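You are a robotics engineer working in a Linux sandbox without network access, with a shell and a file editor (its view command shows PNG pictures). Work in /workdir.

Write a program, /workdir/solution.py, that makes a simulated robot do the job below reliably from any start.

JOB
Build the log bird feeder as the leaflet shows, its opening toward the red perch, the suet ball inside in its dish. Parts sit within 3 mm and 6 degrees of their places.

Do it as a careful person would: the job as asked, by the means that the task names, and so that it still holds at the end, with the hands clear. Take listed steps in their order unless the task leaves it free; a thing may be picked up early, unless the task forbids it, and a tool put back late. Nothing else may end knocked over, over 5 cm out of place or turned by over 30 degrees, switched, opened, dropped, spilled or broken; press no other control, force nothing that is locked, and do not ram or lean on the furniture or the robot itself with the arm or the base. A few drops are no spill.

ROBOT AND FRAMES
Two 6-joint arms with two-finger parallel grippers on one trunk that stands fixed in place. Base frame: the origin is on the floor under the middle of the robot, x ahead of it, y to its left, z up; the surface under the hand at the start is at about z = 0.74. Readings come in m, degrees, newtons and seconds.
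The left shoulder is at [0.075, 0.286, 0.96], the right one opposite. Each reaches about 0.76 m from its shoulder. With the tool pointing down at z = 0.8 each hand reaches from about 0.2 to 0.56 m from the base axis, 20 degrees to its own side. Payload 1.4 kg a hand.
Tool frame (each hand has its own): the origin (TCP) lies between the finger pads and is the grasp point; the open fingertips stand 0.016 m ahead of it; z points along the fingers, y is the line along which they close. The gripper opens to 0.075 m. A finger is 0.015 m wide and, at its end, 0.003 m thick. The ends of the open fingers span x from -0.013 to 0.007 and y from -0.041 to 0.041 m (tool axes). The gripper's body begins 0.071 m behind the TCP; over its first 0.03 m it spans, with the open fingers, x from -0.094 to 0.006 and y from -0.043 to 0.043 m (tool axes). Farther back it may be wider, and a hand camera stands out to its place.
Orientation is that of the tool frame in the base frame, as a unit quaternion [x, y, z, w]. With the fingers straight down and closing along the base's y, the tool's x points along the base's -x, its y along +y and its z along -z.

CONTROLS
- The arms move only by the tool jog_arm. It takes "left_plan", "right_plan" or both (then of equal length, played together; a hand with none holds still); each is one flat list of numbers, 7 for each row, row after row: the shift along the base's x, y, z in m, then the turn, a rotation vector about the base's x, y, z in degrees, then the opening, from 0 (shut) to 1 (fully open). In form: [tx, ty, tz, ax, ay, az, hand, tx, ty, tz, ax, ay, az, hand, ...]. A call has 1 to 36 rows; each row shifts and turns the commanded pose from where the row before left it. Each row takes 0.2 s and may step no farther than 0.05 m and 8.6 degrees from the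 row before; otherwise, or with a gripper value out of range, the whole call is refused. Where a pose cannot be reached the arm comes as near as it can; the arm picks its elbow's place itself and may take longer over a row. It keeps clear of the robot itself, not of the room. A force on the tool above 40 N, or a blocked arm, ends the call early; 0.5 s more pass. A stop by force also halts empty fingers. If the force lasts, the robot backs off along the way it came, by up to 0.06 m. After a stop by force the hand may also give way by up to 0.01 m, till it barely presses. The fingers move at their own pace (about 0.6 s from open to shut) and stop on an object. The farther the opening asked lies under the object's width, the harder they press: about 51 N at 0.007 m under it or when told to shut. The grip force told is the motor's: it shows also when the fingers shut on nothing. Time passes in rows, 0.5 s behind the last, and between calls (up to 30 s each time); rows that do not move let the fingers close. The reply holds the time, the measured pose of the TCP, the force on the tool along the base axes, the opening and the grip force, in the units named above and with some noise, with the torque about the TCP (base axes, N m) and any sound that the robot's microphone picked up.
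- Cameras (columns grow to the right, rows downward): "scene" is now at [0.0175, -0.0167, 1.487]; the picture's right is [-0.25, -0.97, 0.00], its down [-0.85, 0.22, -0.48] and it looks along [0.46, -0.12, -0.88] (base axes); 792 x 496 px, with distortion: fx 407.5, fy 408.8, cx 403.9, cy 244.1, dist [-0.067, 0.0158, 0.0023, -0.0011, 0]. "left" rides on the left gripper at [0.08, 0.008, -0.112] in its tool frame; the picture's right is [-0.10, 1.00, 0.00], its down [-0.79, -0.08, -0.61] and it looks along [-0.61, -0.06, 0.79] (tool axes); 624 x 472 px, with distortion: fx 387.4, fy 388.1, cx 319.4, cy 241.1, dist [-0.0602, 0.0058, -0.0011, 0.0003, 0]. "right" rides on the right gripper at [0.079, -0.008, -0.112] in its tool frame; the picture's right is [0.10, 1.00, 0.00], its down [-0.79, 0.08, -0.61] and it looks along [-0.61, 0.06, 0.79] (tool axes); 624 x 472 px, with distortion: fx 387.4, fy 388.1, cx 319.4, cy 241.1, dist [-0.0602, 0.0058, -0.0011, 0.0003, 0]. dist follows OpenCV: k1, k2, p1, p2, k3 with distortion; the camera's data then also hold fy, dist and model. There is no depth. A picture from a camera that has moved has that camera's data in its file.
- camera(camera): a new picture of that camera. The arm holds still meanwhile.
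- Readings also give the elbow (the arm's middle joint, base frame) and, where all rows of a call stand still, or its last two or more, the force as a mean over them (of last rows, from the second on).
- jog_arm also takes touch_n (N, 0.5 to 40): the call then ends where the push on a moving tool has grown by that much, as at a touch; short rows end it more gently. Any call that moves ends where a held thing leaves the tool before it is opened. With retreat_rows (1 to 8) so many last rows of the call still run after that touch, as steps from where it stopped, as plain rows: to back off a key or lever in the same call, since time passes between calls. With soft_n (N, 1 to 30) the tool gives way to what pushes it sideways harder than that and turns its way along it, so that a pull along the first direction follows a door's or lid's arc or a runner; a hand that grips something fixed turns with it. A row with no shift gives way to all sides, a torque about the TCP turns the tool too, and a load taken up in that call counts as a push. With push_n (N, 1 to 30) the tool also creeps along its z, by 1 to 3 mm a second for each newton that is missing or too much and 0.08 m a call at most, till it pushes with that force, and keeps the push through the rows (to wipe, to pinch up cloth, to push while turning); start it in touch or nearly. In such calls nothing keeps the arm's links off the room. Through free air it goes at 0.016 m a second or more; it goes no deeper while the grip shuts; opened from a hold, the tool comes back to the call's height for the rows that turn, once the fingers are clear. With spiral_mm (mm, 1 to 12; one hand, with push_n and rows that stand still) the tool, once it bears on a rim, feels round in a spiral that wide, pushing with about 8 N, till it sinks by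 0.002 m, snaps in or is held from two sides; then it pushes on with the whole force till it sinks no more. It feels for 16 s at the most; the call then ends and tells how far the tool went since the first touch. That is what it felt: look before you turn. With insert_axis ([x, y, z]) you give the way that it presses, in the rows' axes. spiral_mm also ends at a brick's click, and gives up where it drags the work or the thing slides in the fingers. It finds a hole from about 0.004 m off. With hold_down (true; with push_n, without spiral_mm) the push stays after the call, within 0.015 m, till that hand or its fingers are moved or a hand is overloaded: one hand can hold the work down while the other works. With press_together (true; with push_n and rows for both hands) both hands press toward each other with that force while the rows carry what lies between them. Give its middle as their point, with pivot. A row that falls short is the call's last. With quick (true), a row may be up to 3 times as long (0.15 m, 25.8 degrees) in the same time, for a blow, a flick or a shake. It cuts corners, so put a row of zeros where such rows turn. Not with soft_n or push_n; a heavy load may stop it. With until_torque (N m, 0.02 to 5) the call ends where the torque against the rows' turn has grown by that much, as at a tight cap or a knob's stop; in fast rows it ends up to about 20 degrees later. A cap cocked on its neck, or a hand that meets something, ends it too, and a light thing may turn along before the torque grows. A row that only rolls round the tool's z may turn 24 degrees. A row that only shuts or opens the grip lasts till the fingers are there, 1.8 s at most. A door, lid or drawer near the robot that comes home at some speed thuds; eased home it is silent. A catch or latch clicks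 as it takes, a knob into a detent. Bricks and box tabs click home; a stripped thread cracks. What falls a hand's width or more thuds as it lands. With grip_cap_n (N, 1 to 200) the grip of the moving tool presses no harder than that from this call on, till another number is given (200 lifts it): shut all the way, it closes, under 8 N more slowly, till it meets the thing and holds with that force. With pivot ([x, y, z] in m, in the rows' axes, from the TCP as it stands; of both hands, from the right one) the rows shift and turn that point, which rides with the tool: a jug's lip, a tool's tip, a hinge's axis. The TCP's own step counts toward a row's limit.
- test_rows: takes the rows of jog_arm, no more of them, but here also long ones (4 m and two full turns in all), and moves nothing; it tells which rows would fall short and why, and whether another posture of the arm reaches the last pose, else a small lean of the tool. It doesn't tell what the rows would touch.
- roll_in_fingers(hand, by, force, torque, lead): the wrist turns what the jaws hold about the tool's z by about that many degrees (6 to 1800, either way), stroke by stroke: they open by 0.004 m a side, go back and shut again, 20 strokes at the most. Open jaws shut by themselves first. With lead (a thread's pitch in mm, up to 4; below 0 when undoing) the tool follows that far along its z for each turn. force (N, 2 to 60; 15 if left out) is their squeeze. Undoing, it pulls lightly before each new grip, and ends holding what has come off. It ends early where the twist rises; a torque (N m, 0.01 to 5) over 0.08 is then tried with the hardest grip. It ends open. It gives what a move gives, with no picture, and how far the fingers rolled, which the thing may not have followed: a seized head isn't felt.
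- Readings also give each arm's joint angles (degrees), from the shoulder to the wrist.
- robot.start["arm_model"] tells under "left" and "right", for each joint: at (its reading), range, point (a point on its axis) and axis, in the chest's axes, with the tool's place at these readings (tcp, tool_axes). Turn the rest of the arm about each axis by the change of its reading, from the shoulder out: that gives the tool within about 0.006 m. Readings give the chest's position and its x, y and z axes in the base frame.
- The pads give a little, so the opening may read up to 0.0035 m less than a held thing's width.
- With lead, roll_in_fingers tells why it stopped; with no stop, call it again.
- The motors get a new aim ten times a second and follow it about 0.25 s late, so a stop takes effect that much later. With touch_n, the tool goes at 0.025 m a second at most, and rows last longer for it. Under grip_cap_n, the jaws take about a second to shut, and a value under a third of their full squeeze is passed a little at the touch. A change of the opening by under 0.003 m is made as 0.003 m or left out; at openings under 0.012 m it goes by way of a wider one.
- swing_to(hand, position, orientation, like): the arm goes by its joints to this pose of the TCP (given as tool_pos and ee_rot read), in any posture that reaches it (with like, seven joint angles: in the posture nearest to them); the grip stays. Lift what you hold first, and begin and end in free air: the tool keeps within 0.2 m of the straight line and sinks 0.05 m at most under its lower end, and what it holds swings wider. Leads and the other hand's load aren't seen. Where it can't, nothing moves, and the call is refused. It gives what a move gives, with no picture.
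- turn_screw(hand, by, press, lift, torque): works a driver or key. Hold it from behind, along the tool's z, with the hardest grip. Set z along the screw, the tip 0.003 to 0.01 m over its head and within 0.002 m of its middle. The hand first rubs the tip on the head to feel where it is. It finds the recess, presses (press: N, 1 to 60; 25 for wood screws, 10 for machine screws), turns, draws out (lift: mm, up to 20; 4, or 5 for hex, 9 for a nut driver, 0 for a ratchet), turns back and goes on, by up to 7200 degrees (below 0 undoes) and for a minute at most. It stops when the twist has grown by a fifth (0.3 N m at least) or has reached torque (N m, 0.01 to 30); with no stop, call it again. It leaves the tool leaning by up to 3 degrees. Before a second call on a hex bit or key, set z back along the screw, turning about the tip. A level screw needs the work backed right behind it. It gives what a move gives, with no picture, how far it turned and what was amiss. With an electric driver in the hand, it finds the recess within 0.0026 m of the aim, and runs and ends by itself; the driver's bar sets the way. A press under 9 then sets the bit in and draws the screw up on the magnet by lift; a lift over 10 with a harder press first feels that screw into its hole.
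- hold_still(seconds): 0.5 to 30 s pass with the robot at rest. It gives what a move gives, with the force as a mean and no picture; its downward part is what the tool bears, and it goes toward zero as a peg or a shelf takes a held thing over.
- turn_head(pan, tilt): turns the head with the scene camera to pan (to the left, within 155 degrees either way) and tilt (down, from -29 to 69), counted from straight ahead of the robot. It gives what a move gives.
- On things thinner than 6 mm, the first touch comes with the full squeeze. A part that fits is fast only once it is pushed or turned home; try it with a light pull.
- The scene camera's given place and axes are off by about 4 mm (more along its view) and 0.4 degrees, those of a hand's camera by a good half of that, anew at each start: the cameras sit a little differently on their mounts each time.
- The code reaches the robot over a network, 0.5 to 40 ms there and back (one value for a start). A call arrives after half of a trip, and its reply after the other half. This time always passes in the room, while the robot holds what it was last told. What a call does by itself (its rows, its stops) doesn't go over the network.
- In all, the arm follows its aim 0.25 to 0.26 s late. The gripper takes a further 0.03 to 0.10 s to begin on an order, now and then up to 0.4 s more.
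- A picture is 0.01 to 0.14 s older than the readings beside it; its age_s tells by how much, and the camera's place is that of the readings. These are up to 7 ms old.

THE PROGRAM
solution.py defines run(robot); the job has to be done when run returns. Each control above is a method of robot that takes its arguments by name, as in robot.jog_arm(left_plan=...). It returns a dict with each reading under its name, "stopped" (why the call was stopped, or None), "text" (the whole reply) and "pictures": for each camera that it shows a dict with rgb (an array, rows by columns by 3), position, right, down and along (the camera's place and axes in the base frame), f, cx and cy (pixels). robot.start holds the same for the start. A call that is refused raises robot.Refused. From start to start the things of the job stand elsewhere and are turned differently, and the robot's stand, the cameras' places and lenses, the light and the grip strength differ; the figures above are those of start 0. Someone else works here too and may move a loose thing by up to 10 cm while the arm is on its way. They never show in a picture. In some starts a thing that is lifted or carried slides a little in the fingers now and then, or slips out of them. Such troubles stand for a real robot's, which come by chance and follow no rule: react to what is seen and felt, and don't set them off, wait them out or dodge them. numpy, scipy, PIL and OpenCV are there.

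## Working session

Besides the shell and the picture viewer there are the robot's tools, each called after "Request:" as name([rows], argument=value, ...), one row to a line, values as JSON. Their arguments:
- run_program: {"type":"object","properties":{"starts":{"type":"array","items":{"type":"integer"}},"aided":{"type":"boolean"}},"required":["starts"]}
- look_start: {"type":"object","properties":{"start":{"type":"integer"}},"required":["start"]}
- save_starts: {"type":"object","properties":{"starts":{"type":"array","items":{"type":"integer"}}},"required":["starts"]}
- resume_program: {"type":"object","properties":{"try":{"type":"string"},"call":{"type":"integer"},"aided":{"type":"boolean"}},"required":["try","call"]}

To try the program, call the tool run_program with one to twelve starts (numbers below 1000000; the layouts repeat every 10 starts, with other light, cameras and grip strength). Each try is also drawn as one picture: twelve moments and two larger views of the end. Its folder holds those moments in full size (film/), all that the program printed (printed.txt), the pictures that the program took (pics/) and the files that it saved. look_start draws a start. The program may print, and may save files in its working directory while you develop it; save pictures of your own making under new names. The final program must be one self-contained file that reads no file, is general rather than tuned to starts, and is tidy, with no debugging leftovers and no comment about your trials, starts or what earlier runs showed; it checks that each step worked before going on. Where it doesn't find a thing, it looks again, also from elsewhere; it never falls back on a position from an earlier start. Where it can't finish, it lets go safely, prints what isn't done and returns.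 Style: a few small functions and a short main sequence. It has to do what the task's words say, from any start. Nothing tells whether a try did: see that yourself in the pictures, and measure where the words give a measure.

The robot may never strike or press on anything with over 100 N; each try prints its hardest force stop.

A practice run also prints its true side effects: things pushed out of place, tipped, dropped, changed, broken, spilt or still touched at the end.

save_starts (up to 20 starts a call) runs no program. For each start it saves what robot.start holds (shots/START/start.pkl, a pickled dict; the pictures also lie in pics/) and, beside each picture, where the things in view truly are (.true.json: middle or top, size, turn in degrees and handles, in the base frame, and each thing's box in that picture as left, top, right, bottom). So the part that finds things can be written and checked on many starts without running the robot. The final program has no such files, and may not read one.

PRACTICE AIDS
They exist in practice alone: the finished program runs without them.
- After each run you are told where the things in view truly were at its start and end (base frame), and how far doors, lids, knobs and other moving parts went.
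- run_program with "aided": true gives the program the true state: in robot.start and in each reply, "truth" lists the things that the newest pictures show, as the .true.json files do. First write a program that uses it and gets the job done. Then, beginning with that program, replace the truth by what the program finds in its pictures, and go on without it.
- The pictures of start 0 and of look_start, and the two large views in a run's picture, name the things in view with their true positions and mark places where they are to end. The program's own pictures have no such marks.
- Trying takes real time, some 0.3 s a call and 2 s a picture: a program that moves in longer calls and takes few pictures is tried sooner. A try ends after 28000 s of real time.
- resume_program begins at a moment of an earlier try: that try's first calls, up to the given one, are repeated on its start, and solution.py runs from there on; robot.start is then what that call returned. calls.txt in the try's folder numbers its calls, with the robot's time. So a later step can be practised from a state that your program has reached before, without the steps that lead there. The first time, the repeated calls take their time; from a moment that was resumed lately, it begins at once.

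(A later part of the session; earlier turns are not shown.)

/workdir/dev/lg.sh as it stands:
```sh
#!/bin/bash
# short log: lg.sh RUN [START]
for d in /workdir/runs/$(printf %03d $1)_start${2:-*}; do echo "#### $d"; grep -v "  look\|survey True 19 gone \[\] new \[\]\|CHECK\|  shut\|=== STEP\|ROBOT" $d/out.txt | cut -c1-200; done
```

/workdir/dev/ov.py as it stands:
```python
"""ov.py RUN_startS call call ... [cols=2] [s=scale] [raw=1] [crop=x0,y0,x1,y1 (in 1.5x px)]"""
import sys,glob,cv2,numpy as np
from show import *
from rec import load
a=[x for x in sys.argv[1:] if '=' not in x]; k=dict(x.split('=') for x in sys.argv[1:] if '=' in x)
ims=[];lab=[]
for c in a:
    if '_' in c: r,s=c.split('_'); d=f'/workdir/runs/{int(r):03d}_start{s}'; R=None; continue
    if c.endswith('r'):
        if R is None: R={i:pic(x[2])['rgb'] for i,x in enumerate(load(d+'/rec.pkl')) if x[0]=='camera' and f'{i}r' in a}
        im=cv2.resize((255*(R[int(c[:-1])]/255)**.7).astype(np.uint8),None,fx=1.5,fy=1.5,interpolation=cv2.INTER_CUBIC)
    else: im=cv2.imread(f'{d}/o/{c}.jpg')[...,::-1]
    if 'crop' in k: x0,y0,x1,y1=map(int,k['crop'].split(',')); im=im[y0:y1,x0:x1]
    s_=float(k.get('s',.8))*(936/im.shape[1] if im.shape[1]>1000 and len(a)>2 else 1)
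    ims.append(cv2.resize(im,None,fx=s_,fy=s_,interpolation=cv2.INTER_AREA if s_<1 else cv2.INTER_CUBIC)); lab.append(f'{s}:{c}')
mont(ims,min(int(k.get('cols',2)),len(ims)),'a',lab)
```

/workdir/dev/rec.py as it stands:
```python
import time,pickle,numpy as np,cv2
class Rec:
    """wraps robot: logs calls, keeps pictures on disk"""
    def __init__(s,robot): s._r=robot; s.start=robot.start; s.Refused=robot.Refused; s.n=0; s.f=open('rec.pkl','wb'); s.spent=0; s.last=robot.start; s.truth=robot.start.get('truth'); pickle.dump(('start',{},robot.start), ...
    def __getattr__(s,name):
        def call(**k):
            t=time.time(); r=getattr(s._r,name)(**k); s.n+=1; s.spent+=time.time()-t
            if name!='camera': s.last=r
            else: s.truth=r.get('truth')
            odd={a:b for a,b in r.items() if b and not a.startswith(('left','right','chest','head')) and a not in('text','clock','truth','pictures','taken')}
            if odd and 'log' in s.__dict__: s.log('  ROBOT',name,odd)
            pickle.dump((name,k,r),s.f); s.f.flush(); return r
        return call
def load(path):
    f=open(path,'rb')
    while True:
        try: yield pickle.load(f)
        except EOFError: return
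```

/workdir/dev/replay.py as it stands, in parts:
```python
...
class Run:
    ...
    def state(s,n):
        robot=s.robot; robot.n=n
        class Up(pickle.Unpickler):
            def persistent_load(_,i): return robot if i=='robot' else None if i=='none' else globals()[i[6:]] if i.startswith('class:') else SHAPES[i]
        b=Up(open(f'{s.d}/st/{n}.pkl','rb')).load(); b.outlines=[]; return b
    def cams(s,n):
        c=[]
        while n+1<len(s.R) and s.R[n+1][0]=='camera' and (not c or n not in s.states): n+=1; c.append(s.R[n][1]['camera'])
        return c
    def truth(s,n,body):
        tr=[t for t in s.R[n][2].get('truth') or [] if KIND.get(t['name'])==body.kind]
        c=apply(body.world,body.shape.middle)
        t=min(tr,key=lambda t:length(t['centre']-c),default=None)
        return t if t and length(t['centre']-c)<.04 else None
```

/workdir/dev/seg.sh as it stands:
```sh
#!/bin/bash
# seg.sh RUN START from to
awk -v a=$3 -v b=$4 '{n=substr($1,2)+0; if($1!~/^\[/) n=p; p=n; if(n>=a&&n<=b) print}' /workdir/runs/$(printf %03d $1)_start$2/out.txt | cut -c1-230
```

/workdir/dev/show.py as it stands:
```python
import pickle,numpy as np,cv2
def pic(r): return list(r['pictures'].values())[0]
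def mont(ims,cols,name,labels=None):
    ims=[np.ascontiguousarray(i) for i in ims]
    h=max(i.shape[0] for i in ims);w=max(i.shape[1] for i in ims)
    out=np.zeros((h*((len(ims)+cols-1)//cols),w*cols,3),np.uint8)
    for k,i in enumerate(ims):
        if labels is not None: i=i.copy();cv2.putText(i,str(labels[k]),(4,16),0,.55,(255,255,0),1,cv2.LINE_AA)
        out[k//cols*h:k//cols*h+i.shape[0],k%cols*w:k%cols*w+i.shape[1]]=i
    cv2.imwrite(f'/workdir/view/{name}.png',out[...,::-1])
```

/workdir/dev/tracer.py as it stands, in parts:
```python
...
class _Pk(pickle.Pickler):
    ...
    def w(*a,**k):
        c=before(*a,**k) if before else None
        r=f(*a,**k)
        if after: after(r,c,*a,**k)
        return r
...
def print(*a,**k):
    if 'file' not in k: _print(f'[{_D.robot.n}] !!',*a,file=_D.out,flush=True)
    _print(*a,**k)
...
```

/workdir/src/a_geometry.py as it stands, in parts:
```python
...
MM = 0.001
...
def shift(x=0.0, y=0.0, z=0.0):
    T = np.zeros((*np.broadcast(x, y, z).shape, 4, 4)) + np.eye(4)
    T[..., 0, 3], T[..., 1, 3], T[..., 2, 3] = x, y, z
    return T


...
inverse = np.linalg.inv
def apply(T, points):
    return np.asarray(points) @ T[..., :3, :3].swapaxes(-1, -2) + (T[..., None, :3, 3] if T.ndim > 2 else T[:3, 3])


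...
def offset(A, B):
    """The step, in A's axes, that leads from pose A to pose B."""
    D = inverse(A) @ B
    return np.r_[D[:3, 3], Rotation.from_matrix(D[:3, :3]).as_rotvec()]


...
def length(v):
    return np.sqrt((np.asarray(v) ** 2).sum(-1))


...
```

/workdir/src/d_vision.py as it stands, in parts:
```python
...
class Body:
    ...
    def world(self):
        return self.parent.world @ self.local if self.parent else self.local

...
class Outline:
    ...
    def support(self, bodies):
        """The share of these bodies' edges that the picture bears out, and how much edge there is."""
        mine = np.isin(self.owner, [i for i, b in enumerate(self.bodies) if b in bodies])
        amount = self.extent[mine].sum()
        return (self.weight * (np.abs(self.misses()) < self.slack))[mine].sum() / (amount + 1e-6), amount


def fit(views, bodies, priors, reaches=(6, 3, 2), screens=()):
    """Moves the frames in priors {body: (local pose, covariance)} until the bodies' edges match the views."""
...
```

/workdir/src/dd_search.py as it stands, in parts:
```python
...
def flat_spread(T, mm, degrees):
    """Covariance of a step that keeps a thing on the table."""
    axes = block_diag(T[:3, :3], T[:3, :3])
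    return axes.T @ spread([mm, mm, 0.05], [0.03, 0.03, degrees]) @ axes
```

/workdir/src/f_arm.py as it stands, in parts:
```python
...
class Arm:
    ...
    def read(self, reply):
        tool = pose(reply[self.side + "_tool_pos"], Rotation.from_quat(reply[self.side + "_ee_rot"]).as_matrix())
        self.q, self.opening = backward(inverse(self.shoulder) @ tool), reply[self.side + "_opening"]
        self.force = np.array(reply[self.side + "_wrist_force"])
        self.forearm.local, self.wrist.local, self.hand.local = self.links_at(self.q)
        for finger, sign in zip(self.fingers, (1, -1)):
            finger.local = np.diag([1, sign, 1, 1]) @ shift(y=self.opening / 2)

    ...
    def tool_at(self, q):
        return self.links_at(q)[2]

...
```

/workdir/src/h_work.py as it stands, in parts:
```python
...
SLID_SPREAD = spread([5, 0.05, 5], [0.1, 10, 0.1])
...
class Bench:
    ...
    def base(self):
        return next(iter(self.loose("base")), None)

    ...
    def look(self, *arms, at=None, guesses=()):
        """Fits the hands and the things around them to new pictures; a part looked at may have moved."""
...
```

Request:
run_program(starts=[0,3,2], aided=true)

```text
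start 0: the program ran to its end; ended at 1291 s after 786 calls; force stops 0; side effects: none; picture: runs/015_start0/film.png
truly, at the start (base frame, m): pale cross log middle [0.647, -0.247, 0.756], turned -61.0 degrees; pale cross log middle [0.335, -0.08, 0.756], turned 2.0 degrees; pale cross log middle [0.389, 0.029, 0.756], turned -17.0 degrees; pale cross log middle [0.503, 0.221, 0.756], turned 2.0 degrees; long log middle [0.504, -0.393, 0.756], turned 11.0 degrees; long log middle [0.246, -0.298, 0.756], turned -100.0 degrees; long log middle [0.384, -0.454, 0.756], turned -6.0 degrees; corner stub middle [0.496, -0.58, 0.756], turned 37.0 degrees; corner stub middle [0.41, -0.555, 0.756], turned 118.0 degrees; pale gable middle [0.571, 0.071, 0.764], turned -81.0 degrees; pale gable middle [0.675, 0.045, 0.764], turned -91.0 degrees; dark ridge beam middle [0.525, -0.502, 0.762], turned 0.0 degrees; shingle roof panel middle [0.352, 0.196, 0.75], turned -78.0 degrees; shingle roof panel middle [0.554, -0.671, 0.75], turned -178.0 degrees; red bell turret middle [0.724, -0.537, 0.773], turned 122.0 degrees; green feed dish middle [0.65, -0.097, 0.75], turned -168.0 degrees
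truly, at the end (base frame, m): pale cross log middle [0.507, -0.263, 0.825], turned 0.0 degrees; pale cross log middle [0.506, -0.264, 0.789], turned 0.0 degrees; pale cross log middle [0.507, -0.133, 0.825], turned 0.0 degrees; pale cross log middle [0.506, -0.134, 0.789], turned 0.0 degrees; long log middle [0.552, -0.199, 0.807], turned 90.0 degrees; long log middle [0.463, -0.198, 0.843], turned 90.0 degrees; long log middle [0.553, -0.198, 0.843], turned 90.0 degrees; corner stub middle [0.462, -0.264, 0.807], turned 90.0 degrees; corner stub middle [0.462, -0.134, 0.807], turned -90.0 degrees; pale gable middle [0.508, -0.133, 0.869], turned 1.0 degrees; pale gable middle [0.509, -0.263, 0.869], turned -179.0 degrees; dark ridge beam middle [0.514, -0.197, 0.9], turned 90.0 degrees; shingle roof panel middle [0.563, -0.197, 0.882], turned 90.0 degrees; shingle roof panel middle [0.453, -0.199, 0.882], turned -90.0 degrees; red bell turret middle [0.461, -0.199, 0.9], turned 0.0 degrees
Trying again: the ridge does not sit right
Trying again: the roof does not go into its seat
Trying again: the roof does not go into its seat
Trying again: the roof does not go into its seat
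Trying again: the roof does not go into its seat
Trying again: the roof does not go into its seat
Trying again: the roof does not go into its seat
Trying again: the turret does not sit right
Trying again: the turret is not where it was
Trying again: the turret is not where it was
Trying again: the turret is not where it was
Trying again: the turret is not where it was
Trying again: the turret is not where it was
Trying again: the turret is not where it was
Trying again: the turret is not where it was
Not done: turret

start 3: the program ran to its end; ended at 761 s after 444 calls; force stops 0; side effects: none; picture: runs/015_start3/film.png
truly, at the start (base frame, m): pale cross log middle [0.315, -0.173, 0.756], turned -144.0 degrees; pale cross log middle [0.503, -0.04, 0.756], turned -6.0 degrees; pale cross log middle [0.45, 0.055, 0.756], turned -14.0 degrees; pale cross log middle [0.465, 0.105, 0.756], turned 0.0 degrees; long log middle [0.317, -0.46, 0.756], turned 6.0 degrees; long log middle [0.514, -0.382, 0.756], turned 12.0 degrees; long log middle [0.691, -0.562, 0.756], turned 108.0 degrees; corner stub middle [0.404, -0.54, 0.756], turned -8.0 degrees; corner stub middle [0.541, -0.607, 0.756], turned -142.0 degrees; pale gable middle [0.601, 0.304, 0.764], turned 0.0 degrees; pale gable middle [0.637, 0.043, 0.764], turned 153.0 degrees; dark ridge beam middle [0.515, -0.5, 0.762], turned 0.0 degrees; shingle roof panel middle [0.502, 0.2, 0.75], turned 11.0 degrees; shingle roof panel middle [0.382, -0.668, 0.75], turned 149.0 degrees; red bell turret middle [0.309, -0.336, 0.773], turned 141.0 degrees; green feed dish middle [0.642, -0.221, 0.75], turned 154.0 degrees
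truly, at the end (base frame, m): pale cross log middle [0.506, -0.135, 0.789], turned 180.0 degrees; pale cross log middle [0.506, -0.135, 0.825], turned 0.0 degrees; pale cross log middle [0.505, -0.265, 0.825], turned 0.0 degrees; pale cross log middle [0.505, -0.265, 0.789], turned 0.0 degrees; long log middle [0.551, -0.2, 0.807], turned -90.0 degrees; long log middle [0.551, -0.199, 0.843], turned -90.0 degrees; long log middle [0.461, -0.199, 0.843], turned -90.0 degrees; corner stub middle [0.461, -0.134, 0.807], turned 90.0 degrees; corner stub middle [0.46, -0.265, 0.807], turned -90.0 degrees; pale gable middle [0.507, -0.134, 0.869], turned 0.0 degrees; pale gable middle [0.506, -0.264, 0.869], turned 180.0 degrees; dark ridge beam middle [0.506, -0.2, 0.9], turned 90.0 degrees; shingle roof panel middle [0.561, -0.201, 0.882], turned 90.0 degrees; shingle roof panel middle [0.452, -0.199, 0.882], turned -90.0 degrees; red bell turret middle [0.505, -0.2, 0.941], turned 89.0 degrees
Trying again: the dish does not sit right

start 2: the program ran to its end; ended at 894 s after 515 calls; force stops 0; side effects: none; picture: runs/015_start2/film.png
truly, at the start (base frame, m): pale cross log middle [0.362, -0.058, 0.756], turned -109.0 degrees; pale cross log middle [0.453, 0.165, 0.756], turned 8.0 degrees; pale cross log middle [0.402, 0.546, 0.756], turned -14.0 degrees; pale cross log middle [0.267, 0.232, 0.756], turned 133.0 degrees; long log middle [0.537, -0.148, 0.756], turned 1.0 degrees; long log middle [0.525, -0.186, 0.756], turned -2.0 degrees; long log middle [0.466, -0.54, 0.756], turned -171.0 degrees; corner stub middle [0.246, -0.252, 0.756], turned 153.0 degrees; corner stub middle [0.263, -0.1, 0.756], turned 90.0 degrees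; pale gable middle [0.589, 0.303, 0.764], turned -96.0 degrees; pale gable middle [0.501, 0.307, 0.764], turned 124.0 degrees; dark ridge beam middle [0.543, -0.247, 0.762], turned 6.0 degrees; shingle roof panel middle [0.513, 0.434, 0.75], turned 0.0 degrees; shingle roof panel middle [0.464, -0.428, 0.75], turned -173.0 degrees; red bell turret middle [0.708, -0.268, 0.773], turned -37.0 degrees; green feed dish middle [0.622, 0.167, 0.75], turned 100.0 degrees
truly, at the end (base frame, m): pale cross log middle [0.505, -0.065, 0.789], turned 180.0 degrees; pale cross log middle [0.505, -0.064, 0.825], turned 0.0 degrees; pale cross log middle [0.506, 0.065, 0.789], turned 0.0 degrees; pale cross log middle [0.505, 0.066, 0.825], turned 180.0 degrees; long log middle [0.46, 0.001, 0.843], turned 90.0 degrees; long log middle [0.55, 0.002, 0.843], turned 90.0 degrees; long log middle [0.551, 0.0, 0.807], turned -90.0 degrees; corner stub middle [0.46, -0.065, 0.807], turned 90.0 degrees; pale gable middle [0.506, -0.063, 0.869], turned 180.0 degrees; pale gable middle [0.505, 0.067, 0.869], turned 180.0 degrees; dark ridge beam middle [0.505, 0.002, 0.9], turned 90.0 degrees; shingle roof panel middle [0.56, 0.001, 0.882], turned 90.0 degrees; shingle roof panel middle [0.451, 0.003, 0.882], turned -90.0 degrees; red bell turret middle [0.505, 0.002, 0.941], turned 90.0 degrees; green feed dish middle [0.503, 0.0, 0.772], turned 87.0 degrees; suet ball middle [0.506, 0.002, 0.786], turned 88.0 degrees
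Trying again: the dish does not sit right
Trying again: the dish does not sit right
Trying again: the dish does not sit right
```

```bash
cd /workdir/dev; mkdir -p ../bak; cp -r ../src ../bak/src015; ./lg.sh 15 | awk '!/^\[/ || substr($1,2)+0<520' | cut -c1-120 | grep -v "PICK\|SEAT"; ./seg.sh 15 0 340 480 | grep -v "  look"
```

```text
#### /workdir/runs/015_start0
[3 11s] survey True 19 gone [] new 19
[27 59s] DOWN dish right (248 49 762) tilt37 lean2 q(55 40 103 33 37 91)
[45 102s]   REFIT dish (-9.5 0.0 3.8 -0.0 20.0 -0.0)
[49 109s]   REFIT dish (9.9 0.0 -0.2 -0.0 -13.5 0.0)
[60 127s]   REFIT dish (2.4 1.5 -2.7 -1.1 -3.0 0.4)
[75 154s] DOWN ball right (253 -12 767) tilt20 lean0 q(61 55 77 64 1 6)
[78 165s]   REFIT ball (1.2 0.0 -2.7 -0.0 0.9 -0.0)
[111 224s]   REFIT cross (3.4 -0.0 4.6 -0.0 10.7 -0.0)
[345 792s]   REFIT ridge (0.0 -1.8 2.5 1.0 -0.4 -0.3)
[345] !! Trying again: the ridge does not sit right
[374 860s] taker (430 -57 1003) tilt27 lean26 (25 18 83 51 14 -46) at (-91 10 3)
[374 860s] HAND roof left (420 31 902) tilt60 lean26 q(-15 43 93 53 -63 107)
[475] !! Trying again: the roof does not go into its seat
#### /workdir/runs/015_start2
[3 10s] survey True 19 gone [] new 19
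[39 73s]   REFIT dish (-0.4 0.8 0.0 -5.0 -2.9 0.2)
[41 77s]   REFIT dish (-4.2 -0.7 -2.2 -0.9 -4.2 0.2)
[41] !! Trying again: the dish does not sit right
[47 92s]   REFIT dish (3.6 -1.9 3.7 -2.1 0.1 -0.2)
[74 131s]   REFIT dish (-0.5 2.3 -2.8 -0.2 -0.8 -0.1)
[76 134s]   REFIT dish (-6.7 -1.7 -5.9 5.4 6.5 -0.3)
[76] !! Trying again: the dish does not sit right
[82 152s]   REFIT dish (4.2 1.5 4.7 -5.2 -4.7 0.4)
[88 160s]   REFIT dish (2.2 0.3 1.8 0.3 2.6 0.6)
[90 162s]   REFIT dish (-6.4 -0.8 -6.7 -4.2 2.6 -0.3)
[101 187s]   REFIT dish (-2.4 -0.0 1.2 -0.0 2.2 0.0)
[111 202s]   REFIT dish (-1.9 4.1 -3.6 3.3 -7.2 -0.0)
[113 206s]   REFIT dish (2.1 -2.6 -1.5 1.9 -6.3 -0.2)
[113] !! Trying again: the dish does not sit right
[118 221s]   REFIT dish (5.1 0.6 4.5 -0.8 -1.9 -0.6)
[149 274s]   REFIT ball (4.9 -0.0 -0.6 0.0 -1.0 0.0)
[155 286s]   REFIT ball (1.2 -0.0 -6.7 0.0 -4.1 -0.0)
[328 654s]   REFIT long (11.4 -0.0 16.1 -0.0 20.3 -0.0)
[330 659s]   REFIT long (-3.2 0.0 -3.4 0.0 -3.1 0.1)
[334 668s]   REFIT long (2.4 -0.0 -3.4 -0.0 0.5 -0.0)
[445 944s] taker (430 -57 1003) tilt27 lean26 (26 20 80 53 13 -52) at (-91 10 3)
[445 944s] HAND roof left (428 13 918) tilt62 lean27 q(-18 44 85 59 -60 105)
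[504 1084s]   REFIT turret (-3.8 -0.0 -3.8 0.0 0.7 0.0)
[515 1117s] END robot 991s cpu 127s
#### /workdir/runs/015_start3
[3 11s] survey True 19 gone [] new 19
[41 80s]   REFIT dish (-6.4 0.0 10.1 0.0 -0.8 0.0)
[45 85s]   REFIT dish (0.7 -2.9 -1.9 0.5 -3.0 -0.1)
[47 89s]   REFIT dish (0.3 1.9 2.3 4.0 -4.0 0.1)
[47] !! Trying again: the dish does not sit right
[165 325s]   REFIT stub (0.4 -0.0 -0.2 0.0 1.1 -0.0)
[312 661s] DOWN gable left (371 -14 770) tilt34 lean0 q(-54 43 96 25 32 66)
[366 801s] taker (376 -71 996) tilt54 lean38 (41 -14 129 12 -27 -72) at (-98 -33 3)
[366 801s] HAND roof left (416 6 917) tilt48 lean-7 q(-23 47 73 60 -48 72)
[432 961s]   REFIT turret (-0.7 0.0 -1.4 0.0 -4.6 0.0)
[444 1005s] END robot 901s cpu 105s
[341 785s]   CHECK
[345 792s]   REFIT ridge (0.0 -1.8 2.5 1.0 -0.4 -0.3)
[345] !! Trying again: the ridge does not sit right
[348 799s] survey True 19 gone [] new []
[348 799s] PICK ridge right (514 -204 907) tilt8 lean1 c1.0 at(-6 0 17) w14 o39 mis0 q(4 37 72 66 7 -90)
[353 810s]   shut 13.5 50.6 F(6 -0 2)
[355 815s] SEAT ridge right (513 -198 907) tilt7 lean1 q(6 38 71 67 7 -91)
[363 836s]   CHECK
[365 840s] === STEP 14 roof
[367 844s] survey True 19 gone [] new []
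[367 845s] PICK roof left (354 164 767) tilt4 lean-0 c1.8 at(33 -13 19) w12 o28 mis0 q(-30 30 120 26 -6 -47)
[372 856s]   shut 11.2 51.2 F(-1 1 9)
[374 860s] taker (430 -57 1003) tilt27 lean26 (25 18 83 51 14 -46) at (-91 10 3)
[374 860s] HAND roof left (420 31 902) tilt60 lean26 q(-15 43 93 53 -63 107)
[385 888s]   shut 5.2 50.4 F(-2 -1 1)
[390 902s] SEAT roof right (551 -299 884) tilt75 lean63 q(-20 46 99 -6 70 -57)
[412 964s]   CHECK
[414 968s] === STEP 15 roof
[416 973s] survey True 19 gone [] new []
[416 973s] PICK roof right (507 -662 768) tilt27 lean-0 c2.6 at(53 -13 21) w12 o36 mis0 q(-43 64 54 38 17 46)
[423 984s]   shut 11.2 50.9 F(5 -4 4)
[425 987s] SEAT roof right (438 -258 892) tilt37 lean-27 q(2 1 130 18 25 92)
[475] !! Trying again: the roof does not go into its seat
[476 1158s] SEAT roof right (439 -258 890) tilt38 lean-26 q(1 3 128 19 27 93)
```

```bash
cd /workdir/dev; ./seg.sh 15 0 330 366 | cut -c1-200 | sed 's/ d([^)]*)//';  ./seg.sh 15 0 425 440 | sed 's/ d([^)]*)//'; python ov.py 15_0 339 343 345 365
```

```text
[330 741s]   look r sup0.52 part0.64/97 err(2.7 -0.4 0.3 0.1 0.2 0.5) F(-1 0 1) 0.1
[331 742s]   shut 13.5 50.6 F(2 0 3)
[333 748s]   look r sup0.51 part0.61/104 pinch(-0.1 0.3 0.3 -0.2 0.4 -0.3) err(2.8 -0.3 0.0 0.2 -0.3 0.3) T(11 0 1) F(2 -0 -2) 0.6
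[333 748s] SEAT ridge right (513 -219 901) tilt7 lean-0 q(14 41 66 68 7 81)
[335 762s]   look r sup0.42 part0.37/103 pinch(-0.1 0.3 0.2 -0.2 0.7 -0.1) err(1.2 -1.1 24.1 -0.8 -0.2 -0.5) T(7 5 -3) F(8 1 0) 1.3
[337 769s]   look r sup0.43 part0.38/104 pinch(-0.1 0.3 0.1 -0.2 0.8 -0.1) err(-0.1 0.3 19.4 -0.3 0.3 -0.1) T(6 6 -3) F(6 2 0) 1.2
[339 777s]   look r sup0.43 part0.39/99 pinch(-0.1 0.4 0.0 -0.2 0.8 -0.1) err(1.5 -0.9 2.1 0.5 -0.1 -0.2) T(7 5 -3) F(6 1 2) 1.2
[341 785s]   CHECK
[343 788s]   look r sup0.48 part0.65/130 err(1.0 3.1 0.9 -1.0 0.3 0.6) T(11 5 -6) F(4 2 2) 0.6
[345 792s]   REFIT ridge (0.0 -1.8 2.5 1.0 -0.4 -0.3)
[345 793s]   look r sup0.52 part0.65/155 err(6.6 0.7 4.4 0.6 -0.7 0.6) T(8 0 -3) F(-5 -3 -2) 0.9
[345] !! Trying again: the ridge does not sit right
[348 799s] survey True 19 gone [] new []
[348 799s] PICK ridge right (514 -204 907) tilt8 lean1 c1.0 at(-6 0 17) w14 o39 mis0 q(4 37 72 66 7 -90)
[350 805s]   look r sup0.50 part0.78/107 err(3.2 0.9 -47.1 -0.6 -0.2 0.5) T(8 -1 -3) F(7 0 1) 0.6
[352 808s]   look r sup0.50 part0.68/100 err(-0.2 0.5 -2.4 -0.4 -0.5 -0.2) T(8 0 -3) F(4 0 1) 0.3
[353 810s]   shut 13.5 50.6 F(6 -0 2)
[355 815s]   look r sup0.53 part0.55/95 pinch(0.3 0.4 0.2 0.5 1.1 0.0) err(-0.4 -0.4 -2.6 -0.5 -1.7 -0.0) T(7 0 -5) F(-4 -1 -2) 0.6
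[355 815s] SEAT ridge right (513 -198 907) tilt7 lean1 q(6 38 71 67 7 -91)
[357 820s]   look r sup0.51 part0.55/95 pinch(0.3 0.4 0.1 0.5 1.3 0.0) err(0.9 0.2 28.6 -0.2 0.1 -0.2) T(8 1 -4) F(7 -0 1) 0.6
[359 825s]   look r sup0.53 part0.58/97 pinch(0.3 0.4 0.1 0.5 1.2 0.0) err(0.5 0.3 18.3 -0.0 0.1 0.1) T(8 -0 -5) F(7 -0 -0) 0.7
[361 830s]   look r sup0.52 part0.52/82 pinch(0.3 0.4 0.0 0.5 1.2 -0.0) err(-0.1 -0.4 -0.4 0.0 0.1 0.1) T(7 1 -4) F(6 -0 0) 0.7
[363 836s]   CHECK
[365 840s]   look r sup0.49 part0.68/141 err(-0.1 1.1 -0.2 0.2 -0.4 0.4) T(7 -0 -0) F(4 0 1) 0.6
[365 840s] === STEP 14 roof
[425 987s]   look r sup0.51 part0.51/160 pinch(-1.5 0.1 -2.6 0.2 0.1 0.4) err(2.6 -0.1 2.3 -0.2 0.0 -0.4) T(10 -3 2) F(-1 -1 -3) 0.4
[425 987s] SEAT roof right (438 -258 892) tilt37 lean-27 q(2 1 130 18 25 92)
[427 995s]   look r sup0.39 part0.30/158 pinch(-1.8 0.1 -2.8 0.1 0.2 0.5) err(1.1 -5.7 24.1 -1.1 -0.6 -0.1) T(8 5 1) F(-1 0 1) 0.7
[429 1000s]   look r sup0.38 part0.29/158 pinch(-1.7 0.1 -2.7 0.2 0.1 0.4) err(0.5 0.9 13.7 -0.0 -0.1 -0.3) T(8 4 1) F(-0 0 2) 1.1
[431 1006s]   look r sup0.40 part0.35/159 pinch(-2.1 0.1 -4.2 0.3 0.5 0.3) err(-2.2 3.1 9.0 1.4 0.6 -0.2) T(6 6 0) F(-13 -3 19) 1.1
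[434 1017s]   look r sup0.34 part0.37/159 pinch(-2.1 0.1 -4.1 0.2 0.5 0.3) err(-0.7 -2.4 22.8 -0.6 -0.4 0.5) T(6 4 2) F(0 -0 1) 1.1
[436 1022s]   look r sup0.39 part0.35/158 pinch(-2.1 0.1 -4.1 0.2 0.6 0.4) err(-0.3 -0.7 13.3 0.2 0.3 -0.2) T(6 5 1) F(0 -0 1) 1.1
[438 1029s]   look r sup0.38 part0.36/158 pinch(-2.3 -0.0 -4.3 0.4 0.6 0.2) err(-2.3 -1.5 9.2 0.1 1.1 -0.2) T(6 6 1) F(-15 -3 19) 1.2
```

View /workdir/view/a.png

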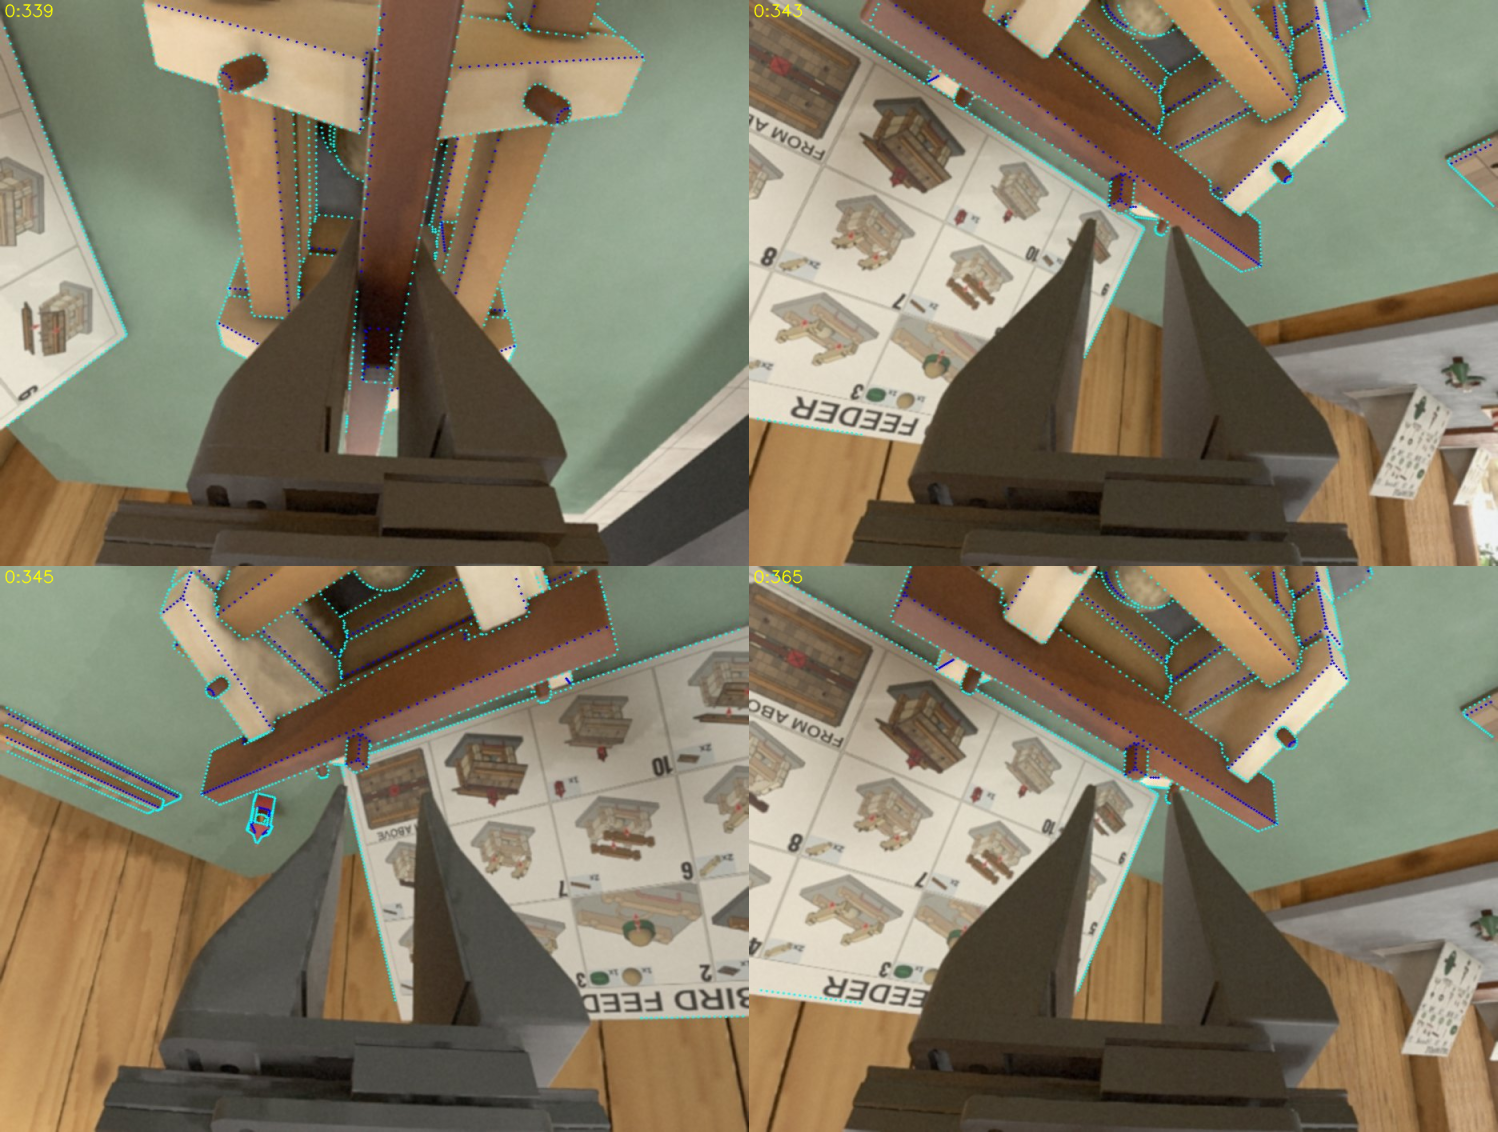

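```bash
cd /workdir/dev; cat > tr.py <<'E'
"""tr.py RUN_S kind.. [from to]: changes of true poses"""
import sys; from rec import load
r,s=sys.argv[1].split('_'); ks=[a for a in sys.argv[2:] if not a.isdigit()]; ab=[int(a) for a in sys.argv[2:] if a.isdigit()] or [0,9999]; last=None
for n,x in enumerate(load(f'/workdir/runs/{int(r):03d}_start{s}/rec.pkl')):
    if x[0]=='camera' and ab[0]<=n<=ab[1]:
        t=' '.join(f"{t['name'].split()[-2][:4]}({t['centre'][0]*1e3:.0f} {t['centre'][1]*1e3:.0f} {t['centre'][2]*1e3:.0f} y{t['yaw']:.0f} t{t['tilt']})" for t in x[2]['truth'] if any(k in t['name'] for k in ks))
        if t!=last and t: print(n,t); last=t
E
python tr.py 15_0 ridge 360 800 | awk '{printf "%s; ",$0}' | cut -c1-1500; echo; python tr.py 15_0 roof 425 440;  python ov.py 15_0 422 425 429 431
```

```text
361 ridg(506 -202 906 y90 t1); 365 ridg(507 -201 900 y91 t0); 396 ridg(505 -201 900 y90 t0); 403 ridg(503 -201 900 y90 t0); 410 ridg(503 -202 900 y90 t0); 414 ridg(504 -202 900 y90 t0); 431 ridg(508 -200 900 y92 t0); 434 ridg(507 -200 900 y91 t0); 438 ridg(508 -199 900 y91 t0); 441 ridg(507 -199 900 y91 t0); 445 ridg(508 -198 900 y91 t0); 457 ridg(508 -197 900 y91 t0); 461 ridg(509 -197 900 y91 t0); 464 ridg(508 -197 900 y91 t0); 474 ridg(509 -197 900 y91 t0); 478 ridg(508 -197 900 y91 t0); 484 ridg(509 -197 900 y91 t0); 487 ridg(508 -197 900 y91 t0); 491 ridg(509 -197 900 y91 t0); 494 ridg(508 -197 900 y91 t0); 498 ridg(509 -197 900 y91 t0); 501 ridg(508 -197 900 y91 t0); 505 ridg(509 -197 900 y91 t0); 508 ridg(508 -197 900 y91 t0); 514 ridg(509 -197 900 y91 t0); 517 ridg(508 -197 900 y91 t0); 521 ridg(509 -197 900 y91 t0); 525 ridg(508 -197 900 y91 t0); 531 ridg(509 -196 900 y91 t0); 534 ridg(508 -196 900 y91 t0); 538 ridg(509 -196 900 y91 t0); 541 ridg(508 -196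 900 y91 t0); 545 ridg(509 -196 900 y91 t0); 548 ridg(508 -196 900 y91 t0); 552 ridg(509 -196 900 y91 t0); 555 ridg(508 -196 900 y91 t0); 559 ridg(509 -196 900 y91 t0); 562 ridg(508 -196 900 y91 t0); 566 ridg(509 -196 900 y91 t0); 570 ridg(508 -196 900 y90 t0); 574 ridg(509 -196 900 y91 t0); 577 ridg(508 -196 900 y91 t0); 581 ridg(509 -196 900 y91 t0); 584 ridg(508 -196 900 y90 t0); 588 ridg(509 -196 900 y91 t0); 591 ridg(508 -196 900 y90 t0); 595 ridg(509 -196 900 y91 t0); 598 ridg(508 -196 900 y90 t0); 602 ridg(509

425 roof(558 -203 882 y90 t27) roof(552 -668 791 y-178 t0)
427 roof(558 -203 882 y90 t27) roof(433 -206 902 y-90 t26)
429 roof(558 -203 882 y90 t27) roof(444 -205 896 y-90 t27)
431 roof(562 -200 882 y91 t27) roof(449 -204 893 y-90 t30)
434 roof(562 -200 882 y91 t27) roof(439 -204 902 y-90 t28)
436 roof(562 -200 882 y91 t27) roof(444 -205 895 y-90 t28)
438 roof(563 -199 882 y91 t27) roof(446 -204 891 y-90 t29)
```

View /workdir/view/a.png

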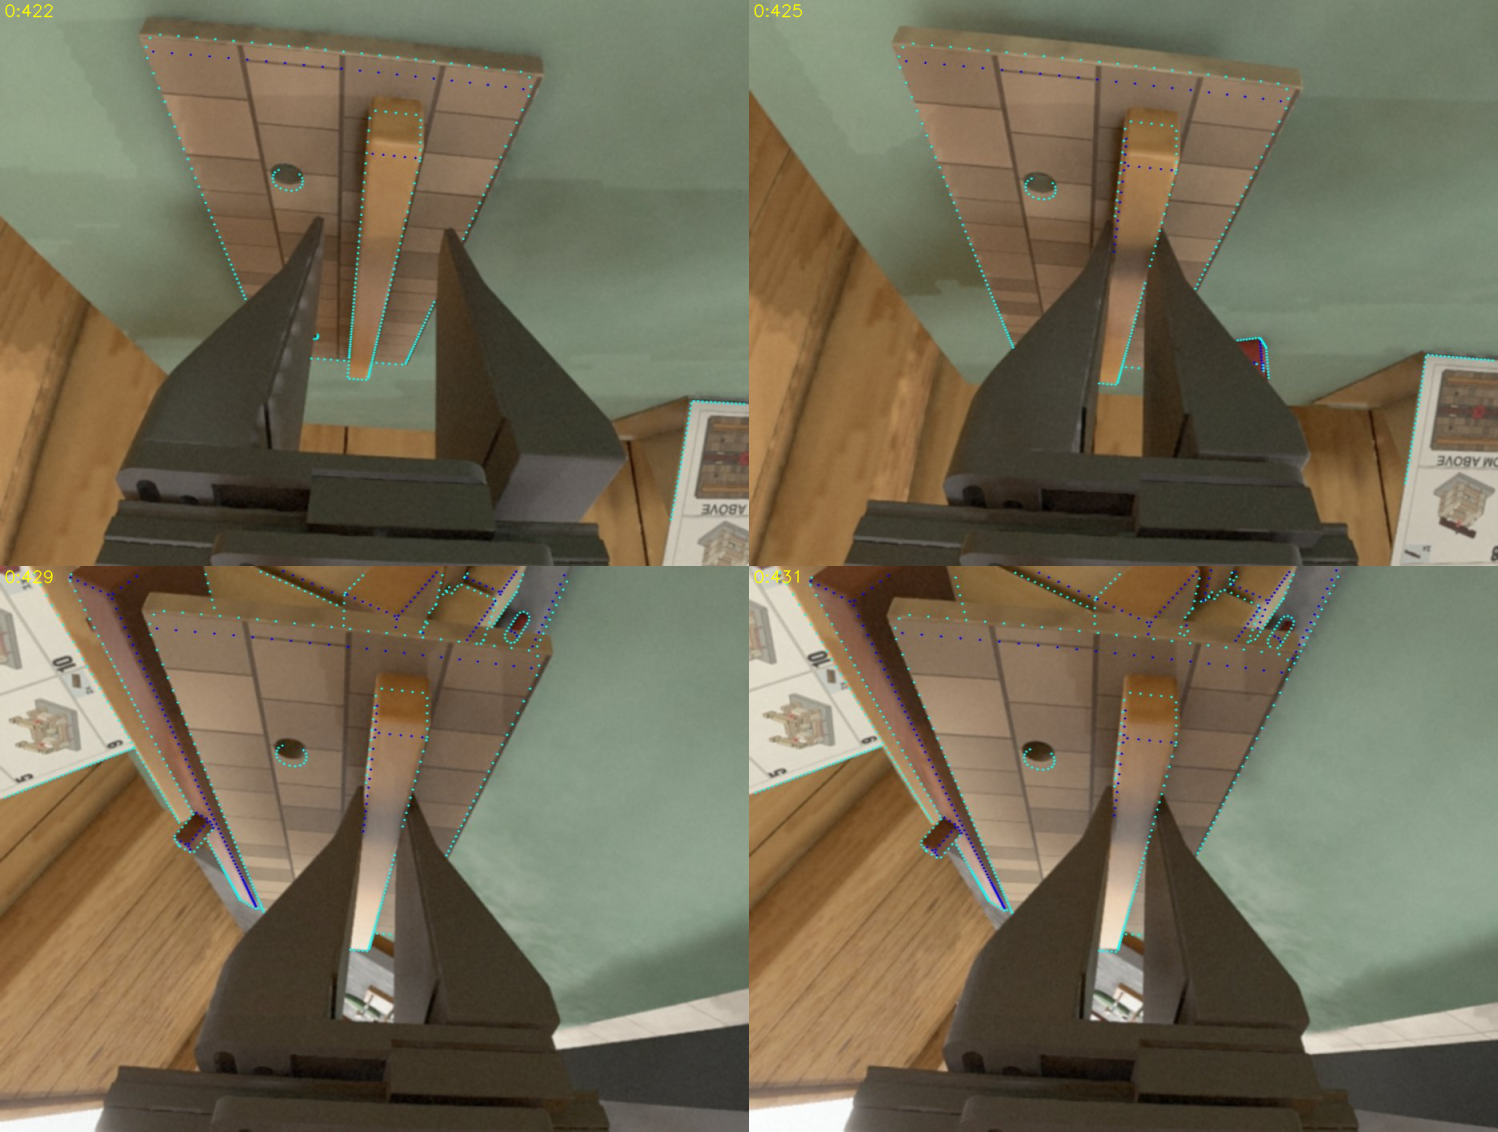

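```bash
cd /workdir/dev; cat > bias.py <<'E'
"""in-hand error (part frame, mm) at the last hover before the first descent of every SEAT; uses saved states only"""
from replay import *
import re
for name in sys.argv[1:]:
    r=Run(name); log=open(r.d+'/out.txt').read().splitlines(); out=[]
    for i,l in enumerate(log):
        if ' SEAT ' not in l or 'does not go' in log[i-1]: continue
        looks=[int(x[1:].split()[0]) for x in log[i+1:i+6] if '  look' in x]
        if len(looks)<2: continue
        n=looks[1]; m=min(k for k in r.states if k>=n); b=r.state(m); arm=[a for a in b.arms if a.held]
        if not arm: continue
        arm=arm[0]; p=arm.held; arm.hand.local=arm.tool_at(arm.seen_at); t=r.truth(n,p)
        if not t: continue
        refs=[(apply(s.world,s.shape.middle)-r.truth(n,s)['centre']) for s in b.seated[2:][-4:] if r.truth(n,s)]
        off=np.mean(refs,0)*[1,1,0] if refs else np.r_[b.base.world[:2,3]-r.base,0]
        e=(apply(p.world,p.shape.middle)-off-t['centre'])@p.world[:3,:3]*1e3
        out.append(f'{n}:{p.kind}({e[0]:.1f} {e[1]:.1f} {e[2]:.1f})'+'*'*(length(e)>2.7))
    print(name,' '.join(out))
E
sed -i "s/'\*'\*(length(e)>2.7)/'*'*int(length(e)>2.7)/" bias.py; python bias.py 15_0 15_2 15_3
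cat > t.py <<'E'
from replay import *
import builtins
def look_dbg(r,n):
    b=r.state(n-1); arm=[a for a in b.arms if a.side==r.cams(n-1)[0]][0]
    b.look(arm); v=b.outlines[0].view
    p=arm.held or min((t for t in b.things if t.kind!='base'),key=lambda t:length(apply(t.world,t.shape.spots)-arm.hand.world[:3,3]).min())
    m=arm.pinch if arm.held else p; cov=SLID_SPREAD if arm.held else flat_spread(p.local,12,10); first=m.local; w=inverse(m.world)@p.world
    scr=[t for t in b.things if t is not p]+b.limbs; s=f'{n} {p.kind} '
    for d in (None,0,-14,-9,-4,4,9,14):
        m.local=first@w@shift((d or 0)*MM)@inverse(w)
        o,_=fit([v],[p],{m:(first,cov*(1e-4 if d is None else 1))},(2,) if d is None else (12,5,3,2),scr); sh,am=o[0].support([p]); e=offset(first@w,m.local@w)*U
        s+=f'| {(sh-.1)*am:.1f} ({e[0]:.1f} {e[2]:.1f}) '
    print(s)
r=Run('15_0')
for n in (418,420,422,425,429,328,330,333,337): look_dbg(r,n)
E
python t.py
```

```text
15_0 47:dish(6.0 3.2 -1.4)* 115:cross(0.5 0.3 -10.0)* 134:cross(0.3 -0.8 -0.7) 153:long(-0.4 0.5 -0.9) 174:stub(-0.4 0.8 0.9) 193:stub(0.5 0.0 -0.5) 212:cross(0.6 0.6 -0.2) 235:cross(-0.7 0.1 0.2) 254:long(0.5 0.7 0.0) 275:long(0.1 0.1 0.5) 297:gable(-0.6 0.2 2.1) 318:gable(-1.1 0.3 0.2) 337:ridge(-5.0 -1.3 -2.6)* 359:ridge(-0.5 -0.1 -4.7)* 394:roof(1.6 -2.5 -0.1)* 429:roof(-3.3 0.1 0.8)* 755:turret(-2.1 0.1 1.7)*
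15_2 33:dish(-3.4 0.6 -1.4)* 68:dish(-1.7 1.1 -1.4) 103:dish(-7.5 -1.0 -4.9)* 129:dish(-2.0 0.0 -1.9)* 174:cross(-0.1 0.0 0.1) 193:cross(-0.8 -0.2 0.1) 216:long(0.8 -0.0 -1.0) 238:stub(0.1 -1.2 -0.5) 259:stub(-0.8 0.3 -0.1) 282:cross(-0.1 -0.4 0.3) 307:cross(-0.1 -0.1 -0.2) 328:long(-10.3 2.5 19.5)* 353:long(-0.6 0.9 0.7) 374:gable(0.7 -0.0 1.2) 399:gable(-0.1 -0.1 0.9) 424:ridge(-0.2 -1.7 -3.2)* 465:roof(0.1 0.4 -0.1) 486:roof(-0.5 1.2 2.1) 508:turret(-0.4 0.5 0.6)
15_3 39:dish(-0.5 -1.9 -2.1)* 61:dish(-0.5 -2.0 -2.6)* 99:cross(-0.9 0.4 0.3) 119:cross(-0.3 -0.2 0.5) 140:long(-0.3 1.1 -0.9) 163:stub(0.3 0.1 0.5) 182:stub(0.2 -0.6 -0.3) 201:cross(0.6 0.4 0.4) 223:cross(-0.2 -0.3 -0.4) 242:long(-0.2 -1.6 -0.8) 278:long(-0.5 0.4 2.5) 297:gable(-0.9 1.1 0.5) 332:gable(-0.6 -0.4 0.4) 351:ridge(-2.0 -1.2 -3.3)* 386:roof(1.6 -0.3 -0.1) 407:roof(-0.6 1.5 1.5) 430:turret(-0.4 -1.8 3.0)*
418 roof | 90.3 (0.0 -0.0) | 90.3 (0.0 -0.0) | 90.3 (0.0 -0.0) | 90.3 (0.0 -0.0) | 90.3 (0.0 -0.0) | 90.3 (0.0 -0.0) | 90.3 (0.0 -0.0) | 90.3 (0.0 -0.0) 
420 roof | 75.6 (-0.0 0.0) | 75.9 (-0.0 -0.0) | 47.4 (-5.2 -0.0) | 74.9 (-0.0 -0.0) | 75.9 (-0.0 -0.0) | 71.4 (4.6 0.0) | 71.4 (4.6 0.0) | 71.3 (4.6 0.0) 
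422 roof | 78.6 (-0.0 -0.0) | 78.5 (-0.0 -0.0) | 50.4 (-5.1 -0.0) | 74.8 (-0.7 -0.0) | 78.5 (-0.0 -0.0) | 74.3 (4.2 0.0) | 74.2 (4.2 0.0) | 74.3 (4.2 0.0) 
425 roof | 65.6 (0.0 0.0) | 65.8 (0.0 0.0) | 44.8 (-9.1 -0.0) | 50.2 (-4.8 -0.2) | 65.9 (0.0 0.0) | 66.2 (4.1 0.3) | 67.3 (4.1 0.3) | 46.9 (14.2 0.2) 
429 roof | 43.3 (-0.0 -0.0) | 30.9 (0.3 0.3) | 35.0 (-7.6 0.3) | 26.8 (-5.3 0.2) | 31.1 (0.3 0.3) | 28.0 (4.3 0.5) | 28.1 (4.3 0.5) | 25.4 (11.3 0.6) 
328 ridge | 59.0 (-0.0 0.0) | 59.5 (-0.0 0.0) | 58.9 (-0.0 -0.0) | 59.3 (-0.0 0.0) | 59.3 (-0.0 0.0) | 59.3 (-0.0 -0.0) | 59.3 (-0.0 0.0) | 45.1 (17.2 -0.0) 
330 ridge | 52.4 (-0.0 0.0) | 54.1 (-0.2 -0.0) | 53.2 (-7.3 -0.0) | 53.2 (-7.3 -0.0) | 53.2 (-7.3 -0.0) | 53.6 (-0.2 -0.0) | 50.8 (4.8 -0.0) | 46.4 (12.8 -0.0) 
333 ridge | 53.0 (0.0 -0.0) | 53.6 (-0.2 -0.2) | 54.9 (-7.2 -0.1) | 54.9 (-7.2 -0.1) | 54.9 (-7.2 -0.1) | 53.6 (-0.2 -0.2) | 51.6 (1.1 -0.3) | 53.6 (-0.2 -0.2) 
337 ridge | 29.1 (0.0 -0.0) | 29.6 (-0.2 -0.2) | 29.6 (-0.2 -0.2) | 29.6 (-0.1 -0.1) | 29.6 (-0.1 -0.1) | 28.7 (-0.1 -0.1) | 28.8 (-0.1 -0.1) | 28.9 (-0.2 -0.2) 
```

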